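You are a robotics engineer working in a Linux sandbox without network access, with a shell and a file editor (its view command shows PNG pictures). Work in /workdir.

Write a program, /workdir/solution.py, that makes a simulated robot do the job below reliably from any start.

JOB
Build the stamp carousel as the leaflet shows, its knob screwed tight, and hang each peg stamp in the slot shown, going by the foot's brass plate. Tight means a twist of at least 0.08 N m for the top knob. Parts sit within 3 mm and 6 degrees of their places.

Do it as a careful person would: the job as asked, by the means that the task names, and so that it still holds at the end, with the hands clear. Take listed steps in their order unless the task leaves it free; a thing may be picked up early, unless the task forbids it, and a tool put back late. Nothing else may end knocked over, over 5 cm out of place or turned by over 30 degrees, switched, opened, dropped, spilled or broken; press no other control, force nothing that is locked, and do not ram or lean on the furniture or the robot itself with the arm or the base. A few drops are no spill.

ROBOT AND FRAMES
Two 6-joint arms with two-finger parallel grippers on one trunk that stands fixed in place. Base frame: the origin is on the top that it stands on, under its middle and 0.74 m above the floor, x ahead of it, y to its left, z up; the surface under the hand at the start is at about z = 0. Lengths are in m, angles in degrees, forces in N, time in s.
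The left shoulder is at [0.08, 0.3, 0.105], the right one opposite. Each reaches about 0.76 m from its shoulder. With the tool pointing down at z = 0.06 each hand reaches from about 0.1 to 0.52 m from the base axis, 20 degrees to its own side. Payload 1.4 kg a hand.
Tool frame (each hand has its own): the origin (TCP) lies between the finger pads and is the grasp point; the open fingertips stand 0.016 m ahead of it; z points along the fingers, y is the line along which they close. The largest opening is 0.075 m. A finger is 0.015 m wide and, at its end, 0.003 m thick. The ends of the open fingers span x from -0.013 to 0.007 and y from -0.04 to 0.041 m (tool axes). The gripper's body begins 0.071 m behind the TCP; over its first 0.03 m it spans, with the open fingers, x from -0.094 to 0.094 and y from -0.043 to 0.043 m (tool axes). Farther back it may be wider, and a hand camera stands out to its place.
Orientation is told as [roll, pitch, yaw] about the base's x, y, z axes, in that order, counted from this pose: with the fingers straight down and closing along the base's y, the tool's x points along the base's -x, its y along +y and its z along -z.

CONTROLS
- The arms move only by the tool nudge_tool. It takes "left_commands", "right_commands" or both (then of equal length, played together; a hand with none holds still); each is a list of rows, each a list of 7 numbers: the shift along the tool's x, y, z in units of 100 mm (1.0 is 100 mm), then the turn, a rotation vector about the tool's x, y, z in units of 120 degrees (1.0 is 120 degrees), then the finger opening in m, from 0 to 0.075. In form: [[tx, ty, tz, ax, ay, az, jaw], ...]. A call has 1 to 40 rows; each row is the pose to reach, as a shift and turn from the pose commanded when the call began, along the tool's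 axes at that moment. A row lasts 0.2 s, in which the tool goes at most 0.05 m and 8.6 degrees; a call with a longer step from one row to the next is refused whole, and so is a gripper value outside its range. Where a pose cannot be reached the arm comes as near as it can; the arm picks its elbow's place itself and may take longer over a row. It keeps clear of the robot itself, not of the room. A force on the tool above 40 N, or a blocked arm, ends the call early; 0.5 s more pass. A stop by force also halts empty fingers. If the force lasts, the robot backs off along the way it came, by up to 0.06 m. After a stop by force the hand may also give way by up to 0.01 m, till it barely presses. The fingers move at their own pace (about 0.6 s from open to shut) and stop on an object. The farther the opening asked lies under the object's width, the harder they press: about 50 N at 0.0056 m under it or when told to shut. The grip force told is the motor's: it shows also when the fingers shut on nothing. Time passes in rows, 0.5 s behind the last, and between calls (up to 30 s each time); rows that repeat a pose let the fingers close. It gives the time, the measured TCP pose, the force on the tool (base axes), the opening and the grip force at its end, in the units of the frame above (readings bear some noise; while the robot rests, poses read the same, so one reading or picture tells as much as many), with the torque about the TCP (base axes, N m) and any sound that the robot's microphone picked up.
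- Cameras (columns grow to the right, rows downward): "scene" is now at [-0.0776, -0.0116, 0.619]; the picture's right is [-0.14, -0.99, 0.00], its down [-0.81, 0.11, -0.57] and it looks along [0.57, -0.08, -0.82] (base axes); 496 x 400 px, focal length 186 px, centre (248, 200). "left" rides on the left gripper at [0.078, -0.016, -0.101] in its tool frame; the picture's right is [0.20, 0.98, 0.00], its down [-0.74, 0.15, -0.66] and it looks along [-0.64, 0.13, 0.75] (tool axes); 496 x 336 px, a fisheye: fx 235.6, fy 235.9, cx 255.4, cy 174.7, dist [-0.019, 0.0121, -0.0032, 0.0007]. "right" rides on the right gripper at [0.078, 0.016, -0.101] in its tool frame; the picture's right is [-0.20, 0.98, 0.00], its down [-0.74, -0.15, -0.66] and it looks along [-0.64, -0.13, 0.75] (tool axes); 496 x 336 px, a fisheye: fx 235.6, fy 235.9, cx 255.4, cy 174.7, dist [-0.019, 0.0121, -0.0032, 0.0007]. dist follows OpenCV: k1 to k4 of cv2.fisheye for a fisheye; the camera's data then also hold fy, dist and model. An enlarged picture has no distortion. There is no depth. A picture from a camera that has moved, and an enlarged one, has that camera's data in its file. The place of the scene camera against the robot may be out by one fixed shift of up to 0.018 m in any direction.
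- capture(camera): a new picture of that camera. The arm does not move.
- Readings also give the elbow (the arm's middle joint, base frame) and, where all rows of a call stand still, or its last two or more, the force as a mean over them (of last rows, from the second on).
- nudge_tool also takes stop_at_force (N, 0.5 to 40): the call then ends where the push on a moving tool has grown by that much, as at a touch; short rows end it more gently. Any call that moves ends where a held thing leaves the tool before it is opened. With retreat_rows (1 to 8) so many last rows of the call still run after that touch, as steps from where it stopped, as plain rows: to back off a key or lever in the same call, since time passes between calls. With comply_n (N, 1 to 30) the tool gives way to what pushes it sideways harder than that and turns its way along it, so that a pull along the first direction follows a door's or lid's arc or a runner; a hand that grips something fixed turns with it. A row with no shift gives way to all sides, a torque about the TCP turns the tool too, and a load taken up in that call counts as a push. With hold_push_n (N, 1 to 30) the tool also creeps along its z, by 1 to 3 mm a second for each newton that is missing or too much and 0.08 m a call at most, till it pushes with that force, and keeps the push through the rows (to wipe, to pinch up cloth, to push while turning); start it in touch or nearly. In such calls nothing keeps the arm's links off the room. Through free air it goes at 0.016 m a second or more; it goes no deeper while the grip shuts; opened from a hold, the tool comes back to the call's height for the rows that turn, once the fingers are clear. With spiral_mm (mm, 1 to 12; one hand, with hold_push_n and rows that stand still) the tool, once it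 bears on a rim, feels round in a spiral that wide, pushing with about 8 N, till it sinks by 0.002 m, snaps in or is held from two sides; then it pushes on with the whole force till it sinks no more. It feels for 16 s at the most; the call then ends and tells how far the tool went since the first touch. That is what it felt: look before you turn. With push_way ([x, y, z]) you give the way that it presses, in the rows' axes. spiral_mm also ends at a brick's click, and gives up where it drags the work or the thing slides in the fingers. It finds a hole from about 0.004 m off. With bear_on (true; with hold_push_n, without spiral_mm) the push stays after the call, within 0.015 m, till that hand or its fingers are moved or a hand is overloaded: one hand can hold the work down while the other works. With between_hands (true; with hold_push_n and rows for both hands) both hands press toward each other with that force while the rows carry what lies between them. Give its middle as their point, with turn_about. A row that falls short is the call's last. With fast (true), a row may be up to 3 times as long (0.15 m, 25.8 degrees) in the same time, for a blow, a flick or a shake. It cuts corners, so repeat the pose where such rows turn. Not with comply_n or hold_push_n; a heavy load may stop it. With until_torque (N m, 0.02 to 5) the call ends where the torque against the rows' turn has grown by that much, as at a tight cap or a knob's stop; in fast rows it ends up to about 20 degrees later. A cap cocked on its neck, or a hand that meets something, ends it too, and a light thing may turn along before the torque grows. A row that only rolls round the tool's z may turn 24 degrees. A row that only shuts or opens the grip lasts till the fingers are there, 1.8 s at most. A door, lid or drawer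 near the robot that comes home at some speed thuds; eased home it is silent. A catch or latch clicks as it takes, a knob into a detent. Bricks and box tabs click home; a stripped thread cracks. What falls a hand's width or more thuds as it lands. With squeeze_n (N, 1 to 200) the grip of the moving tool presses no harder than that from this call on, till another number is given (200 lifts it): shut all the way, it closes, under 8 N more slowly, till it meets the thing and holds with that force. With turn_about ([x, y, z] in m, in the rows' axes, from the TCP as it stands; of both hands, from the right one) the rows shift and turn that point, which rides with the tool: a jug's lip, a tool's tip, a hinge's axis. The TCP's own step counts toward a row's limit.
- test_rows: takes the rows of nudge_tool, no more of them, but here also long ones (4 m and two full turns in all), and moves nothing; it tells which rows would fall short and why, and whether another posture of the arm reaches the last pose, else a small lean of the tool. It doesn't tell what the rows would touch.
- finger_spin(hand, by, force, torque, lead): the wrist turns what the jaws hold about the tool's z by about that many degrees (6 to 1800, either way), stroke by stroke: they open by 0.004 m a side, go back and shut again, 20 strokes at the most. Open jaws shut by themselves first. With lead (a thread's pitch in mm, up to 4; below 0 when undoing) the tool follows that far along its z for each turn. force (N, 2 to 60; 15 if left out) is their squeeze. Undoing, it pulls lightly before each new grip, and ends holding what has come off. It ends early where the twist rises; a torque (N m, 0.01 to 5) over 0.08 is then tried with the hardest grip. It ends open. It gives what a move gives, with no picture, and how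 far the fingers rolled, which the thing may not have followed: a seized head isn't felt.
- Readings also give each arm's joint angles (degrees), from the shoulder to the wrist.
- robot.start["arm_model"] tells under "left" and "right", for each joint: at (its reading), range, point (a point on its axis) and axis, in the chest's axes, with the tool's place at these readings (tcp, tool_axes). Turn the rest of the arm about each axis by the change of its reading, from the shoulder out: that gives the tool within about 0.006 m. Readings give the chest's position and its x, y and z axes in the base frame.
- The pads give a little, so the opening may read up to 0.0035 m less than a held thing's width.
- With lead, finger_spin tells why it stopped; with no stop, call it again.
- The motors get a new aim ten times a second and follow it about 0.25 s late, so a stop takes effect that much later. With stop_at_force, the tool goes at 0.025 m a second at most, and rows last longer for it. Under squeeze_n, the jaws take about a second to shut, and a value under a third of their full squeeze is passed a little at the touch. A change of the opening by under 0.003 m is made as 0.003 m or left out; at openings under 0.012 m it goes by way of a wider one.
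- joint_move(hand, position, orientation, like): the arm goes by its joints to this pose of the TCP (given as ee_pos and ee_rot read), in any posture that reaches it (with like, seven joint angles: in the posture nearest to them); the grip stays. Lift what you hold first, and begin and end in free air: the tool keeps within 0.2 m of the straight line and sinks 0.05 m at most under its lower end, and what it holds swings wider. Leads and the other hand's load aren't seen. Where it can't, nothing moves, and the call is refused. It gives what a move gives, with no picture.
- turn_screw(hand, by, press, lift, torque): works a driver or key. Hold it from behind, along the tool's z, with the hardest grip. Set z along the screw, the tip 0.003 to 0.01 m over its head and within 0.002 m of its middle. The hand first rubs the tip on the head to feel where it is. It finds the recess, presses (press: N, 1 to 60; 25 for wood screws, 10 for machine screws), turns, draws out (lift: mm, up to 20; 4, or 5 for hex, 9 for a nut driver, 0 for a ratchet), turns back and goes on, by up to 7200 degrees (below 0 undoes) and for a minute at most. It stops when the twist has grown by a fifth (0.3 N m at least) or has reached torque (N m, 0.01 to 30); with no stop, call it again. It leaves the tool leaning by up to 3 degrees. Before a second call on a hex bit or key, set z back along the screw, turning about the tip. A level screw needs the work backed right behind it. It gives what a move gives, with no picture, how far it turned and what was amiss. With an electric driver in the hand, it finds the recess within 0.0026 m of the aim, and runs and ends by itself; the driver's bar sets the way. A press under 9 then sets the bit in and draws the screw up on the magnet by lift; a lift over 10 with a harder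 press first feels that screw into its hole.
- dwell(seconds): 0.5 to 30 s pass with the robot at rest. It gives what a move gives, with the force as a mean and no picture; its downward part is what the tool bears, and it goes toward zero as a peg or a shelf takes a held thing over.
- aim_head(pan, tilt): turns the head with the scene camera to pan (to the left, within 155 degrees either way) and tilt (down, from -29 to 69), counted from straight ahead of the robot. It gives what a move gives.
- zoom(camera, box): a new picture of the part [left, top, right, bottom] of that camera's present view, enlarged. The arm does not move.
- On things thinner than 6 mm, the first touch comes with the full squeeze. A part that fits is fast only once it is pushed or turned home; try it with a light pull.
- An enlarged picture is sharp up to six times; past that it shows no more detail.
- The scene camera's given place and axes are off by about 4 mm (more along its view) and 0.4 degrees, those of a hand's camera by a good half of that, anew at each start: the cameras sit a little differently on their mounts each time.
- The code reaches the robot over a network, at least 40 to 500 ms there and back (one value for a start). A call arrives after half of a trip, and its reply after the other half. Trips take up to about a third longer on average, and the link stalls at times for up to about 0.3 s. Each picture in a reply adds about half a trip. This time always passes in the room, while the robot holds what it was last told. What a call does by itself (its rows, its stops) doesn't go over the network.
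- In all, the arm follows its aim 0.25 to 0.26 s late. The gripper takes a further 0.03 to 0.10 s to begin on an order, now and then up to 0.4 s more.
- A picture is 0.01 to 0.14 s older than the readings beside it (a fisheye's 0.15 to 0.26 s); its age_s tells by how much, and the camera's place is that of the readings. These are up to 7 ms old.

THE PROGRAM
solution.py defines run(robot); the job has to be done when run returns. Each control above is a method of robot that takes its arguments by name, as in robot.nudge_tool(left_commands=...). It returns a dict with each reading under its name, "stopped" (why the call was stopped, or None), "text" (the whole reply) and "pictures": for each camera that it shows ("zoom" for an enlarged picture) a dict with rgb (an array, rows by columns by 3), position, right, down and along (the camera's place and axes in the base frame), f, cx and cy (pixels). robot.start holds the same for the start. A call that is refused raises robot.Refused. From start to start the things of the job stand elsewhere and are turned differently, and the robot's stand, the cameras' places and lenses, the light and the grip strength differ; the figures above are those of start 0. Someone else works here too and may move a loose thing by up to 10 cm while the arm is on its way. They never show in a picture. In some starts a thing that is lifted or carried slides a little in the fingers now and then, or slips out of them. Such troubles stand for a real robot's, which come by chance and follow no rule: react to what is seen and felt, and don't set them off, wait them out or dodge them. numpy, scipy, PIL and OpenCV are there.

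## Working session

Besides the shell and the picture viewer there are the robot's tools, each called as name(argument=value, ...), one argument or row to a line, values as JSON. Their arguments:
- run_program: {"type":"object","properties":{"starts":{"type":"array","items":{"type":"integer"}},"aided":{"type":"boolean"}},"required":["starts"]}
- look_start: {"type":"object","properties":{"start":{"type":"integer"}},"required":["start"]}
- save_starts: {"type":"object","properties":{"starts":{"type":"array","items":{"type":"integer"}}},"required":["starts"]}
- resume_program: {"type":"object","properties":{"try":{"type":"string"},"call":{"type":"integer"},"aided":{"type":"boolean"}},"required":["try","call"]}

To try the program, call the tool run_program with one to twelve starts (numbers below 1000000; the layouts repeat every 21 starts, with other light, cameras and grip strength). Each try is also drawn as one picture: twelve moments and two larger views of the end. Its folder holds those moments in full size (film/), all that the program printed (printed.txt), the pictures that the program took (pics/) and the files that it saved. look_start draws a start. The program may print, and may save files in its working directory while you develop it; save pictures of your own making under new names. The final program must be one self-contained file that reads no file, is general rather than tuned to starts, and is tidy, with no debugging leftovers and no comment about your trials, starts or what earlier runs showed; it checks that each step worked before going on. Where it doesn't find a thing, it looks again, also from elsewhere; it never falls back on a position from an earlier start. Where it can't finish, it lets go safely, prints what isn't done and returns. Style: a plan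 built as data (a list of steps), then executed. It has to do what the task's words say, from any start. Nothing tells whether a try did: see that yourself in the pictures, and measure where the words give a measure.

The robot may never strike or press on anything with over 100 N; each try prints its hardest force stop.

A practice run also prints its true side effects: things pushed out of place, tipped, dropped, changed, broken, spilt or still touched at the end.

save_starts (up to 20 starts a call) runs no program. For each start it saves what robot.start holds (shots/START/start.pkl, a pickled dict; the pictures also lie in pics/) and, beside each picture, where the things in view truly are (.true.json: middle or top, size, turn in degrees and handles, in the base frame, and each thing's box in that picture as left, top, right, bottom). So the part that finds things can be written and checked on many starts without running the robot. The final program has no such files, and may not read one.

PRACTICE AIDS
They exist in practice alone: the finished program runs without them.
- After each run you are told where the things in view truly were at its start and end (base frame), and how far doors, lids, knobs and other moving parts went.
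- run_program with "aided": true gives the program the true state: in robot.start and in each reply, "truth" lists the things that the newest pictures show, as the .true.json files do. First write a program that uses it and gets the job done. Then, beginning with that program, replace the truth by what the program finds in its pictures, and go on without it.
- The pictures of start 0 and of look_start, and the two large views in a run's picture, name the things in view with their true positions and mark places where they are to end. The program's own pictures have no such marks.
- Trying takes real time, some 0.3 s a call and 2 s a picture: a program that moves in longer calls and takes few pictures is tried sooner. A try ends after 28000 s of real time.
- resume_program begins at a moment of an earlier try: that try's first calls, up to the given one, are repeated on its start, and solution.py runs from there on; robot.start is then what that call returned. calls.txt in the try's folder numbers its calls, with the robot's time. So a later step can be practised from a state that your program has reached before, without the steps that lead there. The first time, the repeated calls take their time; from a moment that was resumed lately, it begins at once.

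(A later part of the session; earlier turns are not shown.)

View /workdir/pics/a.png

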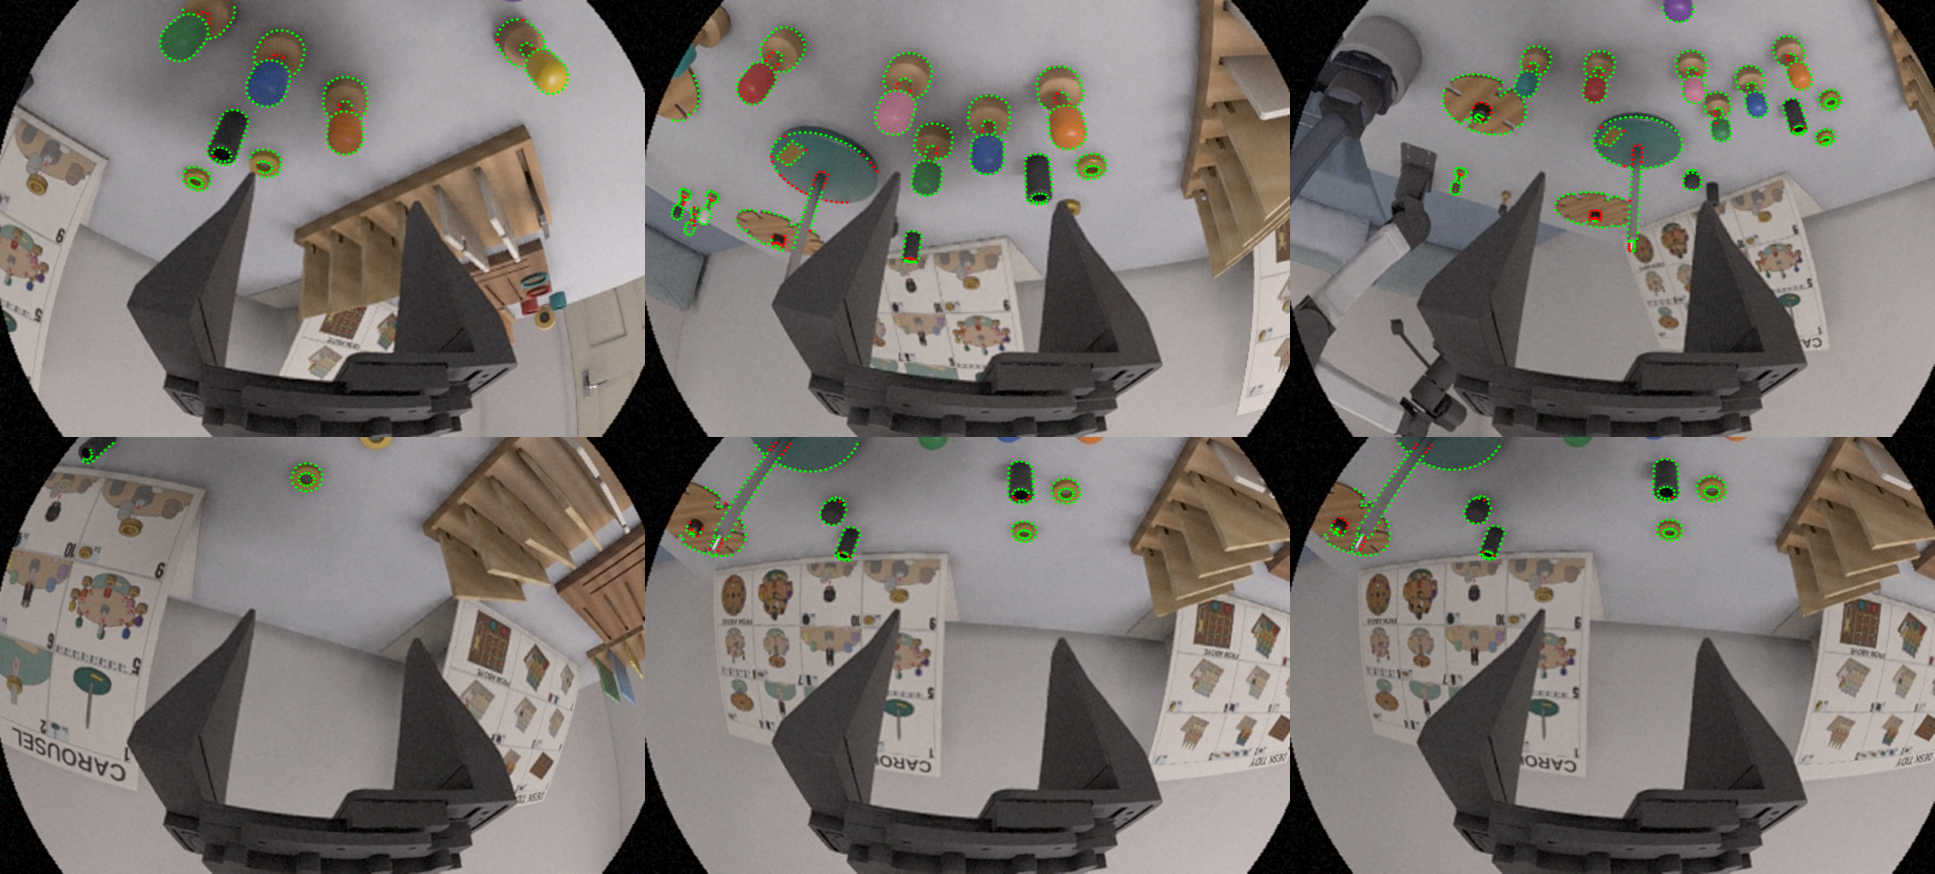

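```bash
cd /workdir && ls -la . src runs
```

```text
.:
total 776
drwxr-xr-x  7 agent agent   4096 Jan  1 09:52 .
drwxr-xr-x 22 root  root    4096 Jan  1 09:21 ..
-rw-r--r--  1 agent agent   3487 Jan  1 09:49 T1.pkl
-rw-r--r--  1 agent agent 675644 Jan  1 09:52 cal.pkl
-rw-r--r--  1 agent agent   2687 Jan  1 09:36 devlib.py
-rw-r--r--  1 agent agent   1030 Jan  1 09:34 exp1.py
-rw-r--r--  1 agent agent   1190 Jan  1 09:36 exp2.py
-rw-r--r--  1 agent agent   2040 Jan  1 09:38 exp3.py
-rw-r--r--  1 agent agent   1569 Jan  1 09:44 exp4.py
-rw-r--r--  1 agent agent   1297 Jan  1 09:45 g.py
-rw-r--r--  1 agent agent   2774 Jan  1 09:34 kin.py
-rw-r--r--  1 agent agent   1323 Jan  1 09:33 kin0.py
-rw-r--r--  1 agent agent   1939 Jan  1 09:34 kin_lib.py
-rw-r--r--  1 agent agent    799 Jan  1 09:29 mont.py
drwxr-xr-x  2 agent agent   4096 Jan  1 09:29 pics
drwxr-xr-x 15 agent agent   4096 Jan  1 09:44 runs
drwxr-xr-x 22 agent agent   4096 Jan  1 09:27 shots
-rw-r--r--  1 agent agent    654 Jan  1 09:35 show.py
-rw-r--r--  1 agent agent   6195 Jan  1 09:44 solution.py
drwxr-xr-x  2 agent agent   4096 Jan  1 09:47 src
drwxr-xr-x  3 agent agent   4096 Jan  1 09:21 start0
-rw-r--r--  1 agent agent    299 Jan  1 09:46 t1.py
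-rw-r--r--  1 agent agent   2268 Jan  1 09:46 t2.py
-rw-r--r--  1 agent agent    435 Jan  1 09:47 t3.py
-rw-r--r--  1 agent agent   3451 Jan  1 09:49 t4.py
-rw-r--r--  1 agent agent   1945 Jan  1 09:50 t5.py
-rw-r--r--  1 agent agent   1455 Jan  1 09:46 vlib.py
-rw-r--r--  1 agent agent   1808 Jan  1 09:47 vlib2.py

runs:
total 60
drwxr-xr-x 15 agent agent 4096 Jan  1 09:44 .
drwxr-xr-x  7 agent agent 4096 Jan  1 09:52 ..
drwxr-xr-x  3 agent agent 4096 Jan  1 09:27 002_start1
drwxr-xr-x  4 agent agent 4096 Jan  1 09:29 003_start1
drwxr-xr-x  4 agent agent 4096 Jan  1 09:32 004_start0
drwxr-xr-x  4 agent agent 4096 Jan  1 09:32 004_start2
drwxr-xr-x  4 agent agent 4096 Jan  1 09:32 004_start3
drwxr-xr-x  4 agent agent 4096 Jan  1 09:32 004_start4
drwxr-xr-x  4 agent agent 4096 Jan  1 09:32 004_start5
drwxr-xr-x  4 agent agent 4096 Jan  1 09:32 004_start6
drwxr-xr-x  4 agent agent 4096 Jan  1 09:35 005_start1
drwxr-xr-x  4 agent agent 4096 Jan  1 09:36 006_start1
drwxr-xr-x  4 agent agent 4096 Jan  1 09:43 007_start1
drwxr-xr-x  4 agent agent 4096 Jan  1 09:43 007_start2
drwxr-xr-x  4 agent agent 4096 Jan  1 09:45 008_start1

src:
total 44
drwxr-xr-x 2 agent agent 4096 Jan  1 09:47 .
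drwxr-xr-x 7 agent agent 4096 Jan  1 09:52 ..
-rw-r--r-- 1 agent agent 2399 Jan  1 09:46 a_geom.py
-rw-r--r-- 1 agent agent 5005 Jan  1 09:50 b_shapes.py
-rw-r--r-- 1 agent agent 8145 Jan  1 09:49 c_view.py
-rw-r--r-- 1 agent agent 3791 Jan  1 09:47 d_match.py
-rw-r--r-- 1 agent agent 8525 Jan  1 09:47 e_belief.py
```

```bash
cd /workdir && cat src/a_geom.py src/b_shapes.py
```

```text
import numpy as np
import cv2
from scipy.spatial.transform import Rotation

MM = 1e-3
DEG = np.pi / 180
UP = np.array([0.0, 0.0, 1.0])


# ---------------------------------------------------------------- geometry

def vec(*values):
    return np.array(values, float)


def norm(v):
    return float(np.linalg.norm(v))


def unit(v):
    return v / max(norm(v), 1e-12)


def skew(v):
    return np.array([[0, -v[2], v[1]], [v[2], 0, -v[0]], [-v[1], v[0], 0]])


def rot(v):
    """Rotation matrix of a rotation vector."""
    return cv2.Rodrigues(np.asarray(v, float))[0]


def rotvec(R):
    return Rotation.from_matrix(R).as_rotvec()


def rot_x(a):
    c, s = np.cos(a), np.sin(a)
    return np.array([[1, 0, 0], [0, c, -s], [0, s, c]])


def rot_y(a):
    c, s = np.cos(a), np.sin(a)
    return np.array([[c, 0, s], [0, 1, 0], [-s, 0, c]])


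def rot_z(a):
    c, s = np.cos(a), np.sin(a)
    return np.array([[c, -s, 0], [s, c, 0], [0, 0, 1]])


def level(angle):
    """Horizontal unit vector at this azimuth."""
    return vec(np.cos(angle), np.sin(angle), 0)


def azimuth(v):
    return float(np.arctan2(v[1], v[0]))


def wrap(angle, period=2 * np.pi):
    return (angle + period / 2) % period - period / 2


def angle_between(a, b):
    return float(np.arctan2(norm(np.cross(a, b)), a @ b))


def turn_onto(a, b):
    """The least rotation that takes direction a to direction b."""
    return rot(unit(np.cross(a, b)) * angle_between(a, b))


def orthonormal(R):
    u, _, vt = np.linalg.svd(R)
    return u @ vt


class Pose:
    """A rigid placement: x -> R x + p."""

    def __init__(self, p=(0, 0, 0), R=None):
        self.p = np.array(p, float)
        self.R = np.eye(3) if R is None else R

    def __matmul__(self, other):
        return Pose(self.R @ other.p + self.p, self.R @ other.R)

    def __call__(self, points):
        return np.asarray(points) @ self.R.T + self.p

    def inverse(self):
        return Pose(-self.R.T @ self.p, self.R.T)

    def shifted(self, by):
        return Pose(self.p + by, self.R)

    def nudged(self, twist):
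        """Shifted by twist[:3] and turned about its own origin by twist[3:], in the parent's axes."""
        return Pose(self.p + twist[:3], rot(twist[3:]) @ self.R)

    def twist_to(self, other):
        return np.r_[other.p - self.p, rotvec(other.R @ self.R.T)]

    @property
    def axis(self):
        return self.R[:, 2]


# ---------------------------------------------------------------- shapes of the parts (given in mm)

class Piece:
    """One simple solid of a part: convex ('hull'), a flat cut-out ('plate') or a flat patch ('mark')."""

    def __init__(self, kind, material, points, thickness=0.0, facing=1):
        self.kind, self.material, self.facing = kind, material, facing
        self.points = np.array(points, float) * MM
        self.thickness = thickness * MM
        low, high = self.points.min(0), self.points.max(0)
        self.centre = (low + high) / 2
        self.radius = norm(high - low) / 2
        self.half_height = (high[2] - low[2]) / 2


def circle(radius, z, count=48):
    a = np.arange(count) * 2 * np.pi / count
    return np.c_[radius * np.cos(a), radius * np.sin(a), np.full(count, z)]


def square(side, z):
    return np.array([[x * side / 2, y * side / 2, z] for x, y in ((1, 1), (-1, 1), (-1, -1), (1, -1))])


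def turned(material, profile, count=48):
    return Piece('hull', material, np.vstack([circle(r, z, count) for r, z in profile]))


def dome(radius, z_from, z_to):
    return [(radius * np.cos(a), z_from + (z_to - z_from) * np.sin(a)) for a in np.linspace(0, 1.35, 5)]


def slotted_disc(radius, slots, first, width, inner, mouth, z):
    points = []
    half, edge = width / 2, width / 2 + mouth
    rim = np.sqrt(radius ** 2 - edge ** 2)
    slot = np.array([[rim, -edge, z], [rim - mouth, -half, z], [inner, -half, z],
                     [inner, half, z], [rim - mouth, half, z], [rim, edge, z]])
    side = np.arcsin(edge / radius)
    for k in range(slots):
        a = first + k * 2 * np.pi / slots
        points += list(slot @ rot_z(a).T)
        for b in np.linspace(a + side, a + 2 * np.pi / slots - side, 72 // slots)[1:-1]:
            points.append(radius * level(b) + z * UP)
    return points


def foot_shape(d):
    return [turned('foot', [(d['R'], d['h'] - d['c']), (d['R'] - d['c2'], d['h'])], 96),
            Piece('mark', 'brass', [[d['x1'], d['w'], d['h']], [d['x0'], d['w'], d['h']], [d['x0'], -d['w'], d['h']], [d['x1'], -d['w'], d['h']]]),
            Piece('hull', 'steel', np.vstack([square(d['s'], d['h']), square(d['s'], d['z1']), square(d['s2'], d['z2'])])),
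            turned('steel', [(d['r'], d['z2']), (d['r'], d['z3'] - 1), (d['r'] - 1, d['z3'])], 24)]


def ring_shape(material, d):
    return [turned(material, [(d['r'] - d['c'], 0), (d['r'], d['c']), (d['r'], d['h'] - d['c']), (d['r'] - d['c'], d['h'])]),
            Piece('mark', 'hole', circle(d['b'], d['h'])), Piece('mark', 'hole', circle(d['b'], 0), facing=-1)]


def wheel_shape(slots, first, d):
    return [Piece('plate', 'wood', slotted_disc(d['R'], slots, first, d['w'], d['i'], d['m'], d['t']), d['t']),
            turned('black', [(d['r'], d['t']), (d['r'], d['h'] - 0.5), (d['r'] - 0.5, d['h'])]),
            Piece('mark', 'hole', square(d['s'], d['h'])), Piece('mark', 'hole', square(d['s'], 0), facing=-1)]


def stamp_shape(colour, d):
    return [turned('wood', [(d['R'], d['z0']), (d['R'], d['z1']), (d['R'] * 0.6, d['z2'])]),
            turned('wood', [(d['n'], d['z2']), (d['n'], d['z3'])], 24),
            turned(colour, [(d['r'] - 0.7, d['z3']), (d['r'], d['z3'] + 1)] + dome(d['r'], d['z4'], d['z5']))]


def knob_shape(d):
    return [turned('black', [(d['b'], 0), (d['b'], d['z0'])]),
            turned('black', [(d['r'] - d['c'], d['z0']), (d['r'], d['z0'] + d['c']), (d['r'], d['h'] - d['c']), (d['r'] - d['c'], d['h'])])]


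DIM = dict(
    foot=dict(R=56, h=10, c=2.0, c2=3.0, x0=29.8, x1=46.2, w=19.3, s=8, z1=131.7, s2=5, z2=135.2, r=2.86, z3=146),
    collar=dict(r=13, h=8, c=0.6, b=6.7), sleeve=dict(r=10.3, h=36, c=0.5, b=6.65),
    lwheel=dict(R=83, w=9.6, i=61.3, m=3.2, t=4, r=11.55, h=18, s=8.6),
    swheel=dict(R=54.5, w=9.6, i=32.9, m=3.2, t=4, r=11.55, h=18, s=8.6),
    lstamp=dict(R=13.75, z0=2, z1=13.6, z2=15.5, n=4, z3=33.3, r=9.95, z4=46, z5=53.2),
    sstamp=dict(R=10, z0=1.8, z1=9.3, z2=11.2, n=4, z3=27.7, r=8.6, z4=41, z5=47.2),
    knob=dict(b=8.5, z0=6, r=13.1, c=2.6, h=23.4))
LARGE = ('red', 'orange', 'yellow', 'green', 'teal', 'blue', 'purple', 'pink')
SMALL = ('white', 'black', 'grey', 'brown')


def shape_of(name, D=DIM):
    if name == 'foot': return foot_shape(D['foot'])
    if name.startswith('collar'): return ring_shape('brass', D['collar'])
    if name.startswith('sleeve'): return ring_shape('black', D['sleeve'])
    if name == 'lwheel': return wheel_shape(8, np.pi / 8, D['lwheel'])
    if name == 'swheel': return wheel_shape(4, 0, D['swheel'])
    if name == 'knob': return knob_shape(D['knob'])
    return stamp_shape(name, D['lstamp' if name in LARGE else 'sstamp'])


FINGER_SECTIONS = ((16, -6, 3), (-5, -26, 7), (-22, -42, 12.5), (-38, -58, 20), (-54, -94, 31), (-70, -94, 31))


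def finger_shape(side):
    rings = [[[x, side * y, z] for x in (back, 7) for y in (0, thick)] for z, back, thick in FINGER_SECTIONS]
    return [Piece('hull', 'robot', a + b) for a, b in zip(rings, rings[1:])]
```

```bash
cd /workdir && cat src/c_view.py src/d_match.py src/e_belief.py
```

```text
# ---------------------------------------------------------------- pictures and outlines

class View:
    """One picture with its lens. `stated` is the camera's pose as the robot reports it."""

    def __init__(self, picture):
        self.rgb = np.asarray(picture['rgb'])
        self.height, self.width = self.rgb.shape[:2]
        axes = np.array([picture['right'], picture['down'], picture['along']], float).T
        self.stated = Pose(picture['position'], orthonormal(axes))
        self.f = vec(picture['f'], picture.get('fy', picture['f']))
        self.dist = picture['dist'] if picture.get('model') == 'fisheye' else None
        self.centre = vec(picture['cx'], picture['cy']) - (0.5 if self.dist is None else 0.0)

    def project(self, X):
        """Pixels of points given in the camera's frame."""
        X = np.asarray(X)
        if self.dist is None:
            return X[..., :2] / np.maximum(X[..., 2:], 1e-3) * self.f + self.centre
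        r = np.maximum(np.hypot(X[..., 0], X[..., 1]), 1e-9)
        t = np.minimum(np.arctan2(r, X[..., 2]), 1.6)
        k, t2 = self.dist, t * t
        bent = t * (1 + t2 * (k[0] + t2 * (k[1] + t2 * (k[2] + t2 * k[3]))))
        return X[..., :2] * (bent / r)[..., None] * self.f + self.centre

    def shows(self, uv, border=2):
        inside = ((uv[..., 0] > border) & (uv[..., 0] < self.width - 1 - border)
                  & (uv[..., 1] > border) & (uv[..., 1] < self.height - 1 - border))
        if self.dist is not None:
            inside &= np.linalg.norm(uv - self.centre, axis=-1) < 250
        return inside


def sample(image, uv):
    """The image's values at these pixels (any leading shape)."""
    flat = uv.reshape(-1, 2).astype(np.float32)
    count = len(flat)
    flat = np.vstack([flat, np.zeros((-count % 256 or 256, 2), np.float32)]).reshape(-1, 256, 2)
    values = cv2.remap(image, flat, None, cv2.INTER_LINEAR, borderMode=cv2.BORDER_REPLICATE)
    return values.reshape(-1, *image.shape[2:])[:count].reshape(uv.shape[:-1] + image.shape[2:])


class Outline:
    """A piece as the camera sees it: a closed polygon in the part's frame, and its depth along rays."""

    def __init__(self, piece, in_camera, view):
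        self.piece, self.pose = piece, in_camera
        self.valid = False
        centre = in_camera(piece.centre)
        self.distance = norm(centre)
        pixel = view.project(centre)
        span = 1.6 * view.f[0] * piece.radius / max(self.distance - piece.radius, 0.02) / max(centre[2] / self.distance, 0.3) ** 2
        if centre[2] < 0.15 * self.distance or (np.abs(pixel - vec(view.width, view.height) / 2)
                                                > vec(view.width, view.height) / 2 + span).any():
            return
        eye = in_camera.inverse().p
        if piece.kind == 'hull':
            ahead = (piece.points - eye) @ turn_onto(UP, piece.centre - eye)
            if ahead[:, 2].min() < 0.005:
                return
            flat = (ahead[:, :2] / ahead[:, 2:]).astype(np.float32)
            start = piece.points[cv2.convexHull(flat, returnPoints=False)[:, 0]]
            end = np.roll(start, -1, 0)
        else:
            start, end = piece.points.copy(), np.roll(piece.points, -1, 0)
            above = eye[2] > piece.points[0, 2] - piece.thickness / 2
            if piece.kind == 'mark' and above != (piece.facing > 0):
                return
            outward = np.cross(end - start, UP)
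            lower = (np.sum(outward * (eye - start), 1) > 0) == above
            start[lower, 2] -= piece.thickness
            end[lower, 2] -= piece.thickness
        if in_camera(start)[:, 2].min() < 0.005:
            return
        a, b = view.project(in_camera(start)), view.project(in_camera(end))
        length = np.linalg.norm(b - a, axis=1)
        total = np.r_[0, np.cumsum(length)]
        count = int(np.clip(total[-1] / 4, 12, 260 if piece.kind == 'plate' else 110))
        at = (np.arange(count) + 0.5) * total[-1] / count
        edge = np.clip(np.searchsorted(total, at) - 1, 0, len(length) - 1)
        share = ((at - total[edge]) / np.maximum(length[edge], 1e-9))[:, None]
        self.points = start[edge] + share * (end - start)[edge]
        self.X = in_camera(self.points)
        self.uv = view.project(self.X)
        tangent = view.project(in_camera(self.points + 1e-3 * (end - start)[edge])) - self.uv
        tangent /= np.maximum(np.linalg.norm(tangent, axis=1, keepdims=True), 1e-12)
        turning = np.sum(a[:, 0] * b[:, 1] - a[:, 1] * b[:, 0])
        self.normal = np.sign(turning) * np.c_[tangent[:, 1], -tangent[:, 0]]
        self.spacing = total[-1] / count
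        corners = np.stack([a, b], 1).reshape(-1, 2) if view.dist is None or piece.kind == 'plate' else self.uv
        self.faces = [np.round(np.clip(corners, -3000, 3000) * 8).astype(np.int32)]
        self.low, self.high = corners.min(0), corners.max(0)
        self.free = view.shows(self.uv, 4)
        if piece.kind == 'plate':
            self.faces = [np.round(np.clip(view.project(in_camera(piece.points - share * piece.thickness * UP)), -3000, 3000) * 8).astype(np.int32)
                          for share in (0, 0.5, 1)]
            self.free &= ~self.covers(self.uv + 2.5 * self.normal, view)
        self.valid = True

    def covers(self, uv, view, grow=0):
        """Which of these pixels lie within the outline."""
        hit = np.all((uv >= self.low - grow) & (uv <= self.high + grow), axis=1)
        if hit.any():
            mask = self.mask(view, grow)
            ij = np.clip(np.round(uv[hit]).astype(int), 0, [view.width - 1, view.height - 1])
            hit[hit] = mask[ij[:, 1], ij[:, 0]] > 0
        return hit

    def mask(self, view, grow=0):
        mask = np.zeros((view.height, view.width), np.uint8)
        for face in self.faces:
            cv2.fillPoly(mask, [face], 1, shift=3)
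        if grow:
            cv2.polylines(mask, self.faces, True, int(grow > 0), int(2 * abs(grow) + 1), shift=3)
        return mask

    def depth(self, rays):
        """How far along these unit rays the piece lies."""
        centre, axis = self.pose(self.piece.centre), self.pose.axis
        slope = rays @ axis
        if self.piece.radius > 0.04 and self.piece.half_height < 0.01:
            return np.clip((centre @ axis) / np.where(np.abs(slope) < 1e-3, 1e-3, slope),
                           self.distance - self.piece.radius, self.distance + self.piece.radius)
        along = (slope * (rays @ centre) - centre @ axis) / np.maximum(1 - slope ** 2, 1e-3)
        return rays @ centre + slope * np.clip(along, -self.piece.half_height, self.piece.half_height)


def outlines(view, camera, bodies):
    """Outlines of bodies {name: (shape, pose)}, each with `free` telling which samples are in sight."""
    found = []
    to_camera = camera.inverse()
    for name, (shape, pose) in bodies.items():
        for piece in shape:
            outline = Outline(piece, to_camera @ pose, view)
            if outline.valid:
                outline.name = name
                found.append(outline)
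    uv = np.vstack([o.uv + 1.5 * o.normal for o in found] or [np.zeros((0, 2))])
    X = np.vstack([o.X for o in found] or [np.zeros((0, 3))])
    distance = np.linalg.norm(X, axis=1)
    owner = np.concatenate([np.full(len(o.uv), k) for k, o in enumerate(found)] or [[]])
    body = np.array([o.name for o in found])[owner.astype(int)] if found else owner
    is_mark = np.array([o.piece.kind == 'mark' for o in found], bool)[owner.astype(int)]
    hidden = np.zeros(len(uv), bool)
    for k, other in enumerate(found):
        if other.piece.kind == 'mark':
            continue
        robot = other.piece.material == 'robot'
        hit = other.covers(uv, view, grow=int(1 + 0.002 * view.f[0] / other.distance) if robot else 1) & (owner != k)
        if hit.any():
            slack = np.where(is_mark[hit] & (body[hit] == other.name), 0.012, 0.0)
            nearer = other.depth(X[hit] / distance[hit, None]) < distance[hit] - slack
            hidden[hit] |= nearer | robot
    for k, outline in enumerate(found):
        outline.free &= ~hidden[owner == k]
    return found


# ---------------------------------------------------------------- colours and edges

# Colours as shares of the table's colour in the same camera.
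COLOUR = dict(foot=(0.31, 0.51, 0.48), brass=(0.84, 0.67, 0.29), wood=(0.80, 0.58, 0.38), steel=(0.7, 0.7, 0.7),
              hole=(0.1, 0.1, 0.1), black=(0.22, 0.22, 0.23), robot=(0.27, 0.27, 0.27),
              red=(0.87, 0.26, 0.24), orange=(0.99, 0.50, 0.21), yellow=(1.0, 0.80, 0.22), green=(0.27, 0.62, 0.32),
              teal=(0.21, 0.61, 0.60), blue=(0.25, 0.38, 0.75), purple=(0.49, 0.31, 0.68), pink=(0.98, 0.58, 0.69),
              white=(1.18, 1.17, 1.12), grey=(0.70, 0.71, 0.73), brown=(0.50, 0.32, 0.23))
BRIGHTNESS = dict(hole=(0.0, 1.0), black=(0.0, 0.36), robot=(0.0, 0.42), steel=(0.25, 1.6), white=(0.75, 2.0), grey=(0.4, 0.85),
                  wood=(0.27, 1.1), brown=(0.17, 0.48))


def likeness(rgb, material):
    """0 to 1: how well these colours (shares of the table's) suit the material, in light or shade."""
    light = rgb.mean(-1)
    r, g, b = COLOUR[material]
    mean = (r + g + b) / 3
    low, high = BRIGHTNESS.get(material, (0.5 * mean, 1.7 * mean))
    cost = (np.maximum(low - light, 0) ** 2 + np.maximum(light - high, 0) ** 2) / 0.07 ** 2
    if material == 'hole':
        return np.exp(-0.5 * cost)
    scale = 1 / (light + 0.15)
    u, v = (rgb[..., 0] - rgb[..., 1]) * scale, (rgb[..., 2] - rgb[..., 1]) * scale
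    tint = vec(r - g, b - g) / mean
    strength = norm(tint)
    if strength < 0.1:
        return np.exp(-0.5 * (cost + (u * u + v * v) / 0.07 ** 2))
    along = (u * tint[0] + v * tint[1]) / strength
    across = (u * tint[1] - v * tint[0]) / strength
    due = strength * light * scale
    off = np.maximum(np.maximum(0.8 * due - along, along - 1.3 * due), 0)
    return np.exp(-0.5 * (cost + (off ** 2 + across ** 2) / (0.04 + 0.04 * strength) ** 2))


def contrast(a, b):
    """Difference of two colours, in which tint counts more than shading."""
    d = a - b
    grey = d.mean(-1)
    return np.sqrt(grey ** 2 + 2.5 * np.sum((d - grey[..., None]) ** 2, -1))


def edge_merit(inside, outside, material):
    """0 to 1: how well a pair of colours suits an edge of this material."""
    step = contrast(inside, outside) / (0.25 + 0.5 * (inside.mean(-1) + outside.mean(-1)))
    merit = step ** 2 / (step ** 2 + 0.08 ** 2) * (0.03 + 0.97 * likeness(inside, material))
    if material == 'hole':
        return merit * (inside.mean(-1) < outside.mean(-1))
    if material == 'white':
        return merit * np.where(inside.mean(-1) > outside.mean(-1), 1.0, 0.4)
    return merit if material in ('steel', 'grey') else merit * (1 - 0.75 * likeness(outside, material))


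def edge_candidates(image, uv, normal, material, reach, keep=3):
    """Offsets along each normal at which an edge of the material may lie, and their merits."""
    steps = np.arange(-reach - 3, reach + 4)
    line = uv[:, None] + steps[:, None] * normal[:, None]
    side = 1.2 * normal[:, None, ::-1] * [1, -1]
    profile = (sample(image, line) + sample(image, line + side) + sample(image, line - side)) / 3
    slope = contrast(profile[:, 2:], profile[:, :-2])[:, 1:-1]
    left, middle, right = slope[:, :-2], slope[:, 1:-1], slope[:, 2:]
    merit = edge_merit((profile[:, :-6] + profile[:, 1:-5]) / 2, (profile[:, 6:] + profile[:, 5:-1]) / 2, material)
    strongest = cv2.dilate(slope.astype(np.float32), np.ones((1, 9), np.uint8))[:, 1:-1]
    merit *= ((middle >= left) & (middle > right)) * (middle / np.maximum(strongest, 1e-6))
    offset = steps[3:-3] + 0.5 * (right - left) / np.maximum(2 * middle - left - right, 1e-6)
    best = np.argsort(-merit, 1)[:, :keep]
    merit = np.take_along_axis(merit, best, 1)
    return np.where(merit > 0, np.take_along_axis(offset, best, 1), 0.0), merit


# ---------------------------------------------------------------- estimation

class Belief:
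    """Named blocks of unknowns with one joint Gaussian."""

    def __init__(self):
        self.x, self.P, self.at = np.zeros(0), np.zeros((0, 0)), {}

    def reset(self, name, sigma, value=0.0):
        """Starts a block anew, independent of all else. `sigma` is a list, or a covariance matrix."""
        sigma = np.asarray(sigma, float)
        if name not in self.at:
            self.at[name] = slice(len(self.x), len(self.x) + len(sigma))
            self.x, self.P = np.pad(self.x, (0, len(sigma))), np.pad(self.P, (0, len(sigma)))
        at = self.at[name]
        self.x[at], self.P[at], self.P[:, at] = value, 0.0, 0.0
        self.P[at, at] = sigma if sigma.ndim == 2 else np.diag(sigma ** 2)

    def loosen(self, name, sigma):
        at = self.at[name]
        self.P[at, at] += np.diag(np.asarray(sigma, float) ** 2)

    def slopes(self, pose_at, x, blocks):
        """A pose and the change of its twist with each unknown of these blocks."""
        pose = pose_at(x)
        A = np.zeros((6, len(x)))
        for block in blocks:
            for i in range(self.at[block].start, self.at[block].stop):
                moved = x.copy()
                moved[i] += 1e-5
                other = pose_at(moved)
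                turn = other.R @ pose.R.T
                A[:3, i], A[3:, i] = other.p - pose.p, (turn[2, 1], turn[0, 2], turn[1, 0])
        return pose, A / 1e-5


def conditioned(x, P, H, g):
    """Mean and covariance after evidence with information H and pull g, both taken at x."""
    used = np.flatnonzero(np.abs(H).sum(0) > 0)
    if not len(used):
        return x, P
    H = H[np.ix_(used, used)]
    gain = np.linalg.solve((np.eye(len(used)) + H @ P[np.ix_(used, used)]).T, P[:, used].T).T
    P = P - gain @ H @ P[used]
    return x + gain @ g[used], (P + P.T) / 2


class Trace:
    """The outline samples of one body in one picture, and how they move with the unknowns."""

    def __init__(self, view, name, pieces, camera, camera_slopes, pose, pose_slopes):
        self.name, self.pieces = name, pieces
        self.uv, self.normal, X = (np.vstack([getattr(o, key)[o.free] for o in pieces]) for key in ('uv', 'normal', 'X'))
        self.material = np.concatenate([[o.piece.material] * o.free.sum() for o in pieces])
        self.weight = np.concatenate([np.full(o.free.sum(), min(1.0, o.spacing / 6)) for o in pieces])
        lens = np.stack([(view.project(X + 1e-6 * e) - self.uv) / 1e-6 for e in np.eye(3)], -1) @ camera.R.T
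        arm = camera(X) - pose.p
        self.flow = np.concatenate([lens, np.cross(arm[:, None], lens)], -1)
        self.J = np.einsum('ni,nij->nj', self.normal, self.flow)
        carried = camera_slopes.copy()
        carried[:3] -= skew(pose.p - camera.p) @ camera_slopes[3:]
        self.A = pose_slopes - carried

    def spread(self, P):
        """Root mean square doubt of the samples' places, in pixels."""
        flow = self.flow.reshape(-1, 6)
        return float(np.sqrt(max(np.mean(np.sum(flow @ (self.A @ P @ self.A.T) * flow, 1)), 0)))

    def search(self, image, reach):
        self.offset, self.merit = np.zeros((len(self.uv), 3)), np.zeros((len(self.uv), 3))
        for material in set(self.material):
            mine = self.material == material
            self.offset[mine], self.merit[mine] = edge_candidates(image, self.uv[mine], self.normal[mine], material, reach)

    def evidence(self, step, blur):
        """Information and pull on the unknowns from the edges near the outline moved by `step`."""
        miss = self.offset - (self.J @ (self.A @ step))[:, None]
        fit = self.merit * np.exp(-0.5 * (miss / blur) ** 2)
        self.support = fit.max(1)
        share = fit / (fit.sum(1, keepdims=True) + 0.08)
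        weight = share.sum(1)
        target = (share * self.offset).sum(1) / np.maximum(weight, 1e-9)
        weight = weight * self.weight / (0.55 * blur) ** 2
        J = np.c_[self.J, np.ones(len(target))]
        H, g = J.T @ (weight[:, None] * J), J.T @ (weight * target)
        kept = np.linalg.inv(np.eye(7) + H * MODEL_DOUBT ** 2)
        H, g = (kept @ H)[:6, :6], (kept @ g)[:6]
        return self.A.T @ ((H + H.T) / 2) @ self.A, self.A.T @ g


# What a single picture cannot settle about one body: its shift, its turn, and a swelling of its outline in pixels.
MODEL_DOUBT = vec(0.12 * MM, 0.12 * MM, 0.12 * MM, 0.2 * DEG, 0.2 * DEG, 0.2 * DEG, 0.25)


def coarse_search(image, traces, P):
    """Tries the widest ways in which the outlines may be off. Gives the best step and the doubt that is left."""
    picks = [np.unique(np.linspace(0, len(t.uv) - 1, int(np.clip(t.weight.sum(), 6, 900 / max(len(traces), 6)))).astype(int)) for t in traces]
    flow = np.concatenate([t.flow[k] @ t.A for t, k in zip(traces, picks)])
    uv, normal, material = (np.concatenate([getattr(t, key)[k] for t, k in zip(traces, picks)]) for key in ('uv', 'normal', 'material'))
    used = np.flatnonzero(np.abs(flow).sum((0, 1)) > 0)
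    flow, step = flow[:, :, used], np.zeros(len(P))
    for _ in range(5):
        values, vectors = np.linalg.eigh(P[np.ix_(used, used)])
        root = vectors * np.sqrt(np.maximum(values, 0))
        _, size, ways = np.linalg.svd(flow.reshape(-1, len(used)) @ root / np.sqrt(len(uv)), full_matrices=False)
        if size[0] < 2.5:
            break
        pitch = max(2.0, (np.prod(np.maximum(6 * size[:3], 3)) / 2500) ** (1 / 3), 6 * size[0] / 36)
        axes = [np.arange(-int(3 * s / pitch), int(3 * s / pitch) + 1) * pitch / max(s, 1e-9) for s in size[:3]]
        grid = np.stack(np.meshgrid(*axes), -1).reshape(-1, len(axes))
        grid = grid[np.sum(grid ** 2, 1) < 3.2 ** 2]
        modes = root @ ways[:len(axes)].T
        places = uv + flow @ step[used] + np.einsum('nik,hk->hni', flow @ modes, grid)
        score = -0.25 * np.sum(grid ** 2, 1)
        for kind in set(material):
            mine = material == kind
            across = max(2.0, 0.7 * pitch) * normal[mine]
            merit = edge_merit(sample(image, places[:, mine] - across), sample(image, places[:, mine] + across), kind)
            score += merit.sum(1) * (0.4 if kind in ('steel', 'grey', 'hole') else 1.0)
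        reading = np.zeros((len(axes), len(P)))
        reading[:, used] = np.linalg.pinv(root).T.dot(ways[:len(axes)].T).T
        step = step + P @ reading.T @ grid[score.argmax()]
        P = conditioned(step, P, reading.T @ (((size[:3] / (0.6 * pitch)) ** 2)[:, None] * reading), np.zeros(len(P)))[1]
    return step, P


def fit_picture(belief, view, image, camera_of, bodies_of, measured):
    """Fits the outlines of the `measured` bodies to a picture.

    camera_of(x) gives the camera's pose and slopes; bodies_of(x) gives {name: (shape, pose, slopes)}.
    Returns the new mean and covariance, and for each body (share of its outline confirmed, samples in sight).
    """
    def traces_at(x):
        camera, camera_slopes = camera_of(x)
        bodies = bodies_of(x)
        seen = outlines(view, camera, {name: body[:2] for name, body in bodies.items()})
        traces = []
        for name in measured:
            pieces = [o for o in seen if o.name == name and o.free.any()]
            if sum(o.free.sum() for o in pieces) >= 8:
                traces.append(Trace(view, name, pieces, camera, camera_slopes, *bodies[name][1:]))
        return traces

    x, P, doubt = belief.x, belief.P, belief.P
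    traces = traces_at(x)
    if traces and max(t.spread(P) for t in traces) > 2.5:
        step, doubt = coarse_search(image, traces, P)
        x = x + step
        traces = traces_at(x)
    for widest, blurs in ((14, (1.0, 0.7, 0.5, 0.35, 0.25)), (5, (0.5, 0.35, 0.25)), (3, (0.3, 0.0, 0.0))):
        if not traces:
            return belief.x, belief.P, {}
        reach = [int(np.clip(3 * t.spread(doubt) + 3, 3, widest)) for t in traces]
        for trace, r in zip(traces, reach):
            trace.search(image, r)
        found = x
        for share in blurs:
            parts = [t.evidence(found - x, max(1.0, 0.6 * r * share)) for t, r in zip(traces, reach)]
            H, g = sum(p[0] for p in parts), sum(p[1] for p in parts)
            found, P = conditioned(belief.x, belief.P, H, g + H @ (x - belief.x))
        x, last = found, traces
        if widest > 3:
            traces = traces_at(x)
    belief.traces = last
    return x, P, {t.name: (float(np.average(t.support > 0.15, weights=t.weight)), float(t.weight.sum())) for t in last}
```

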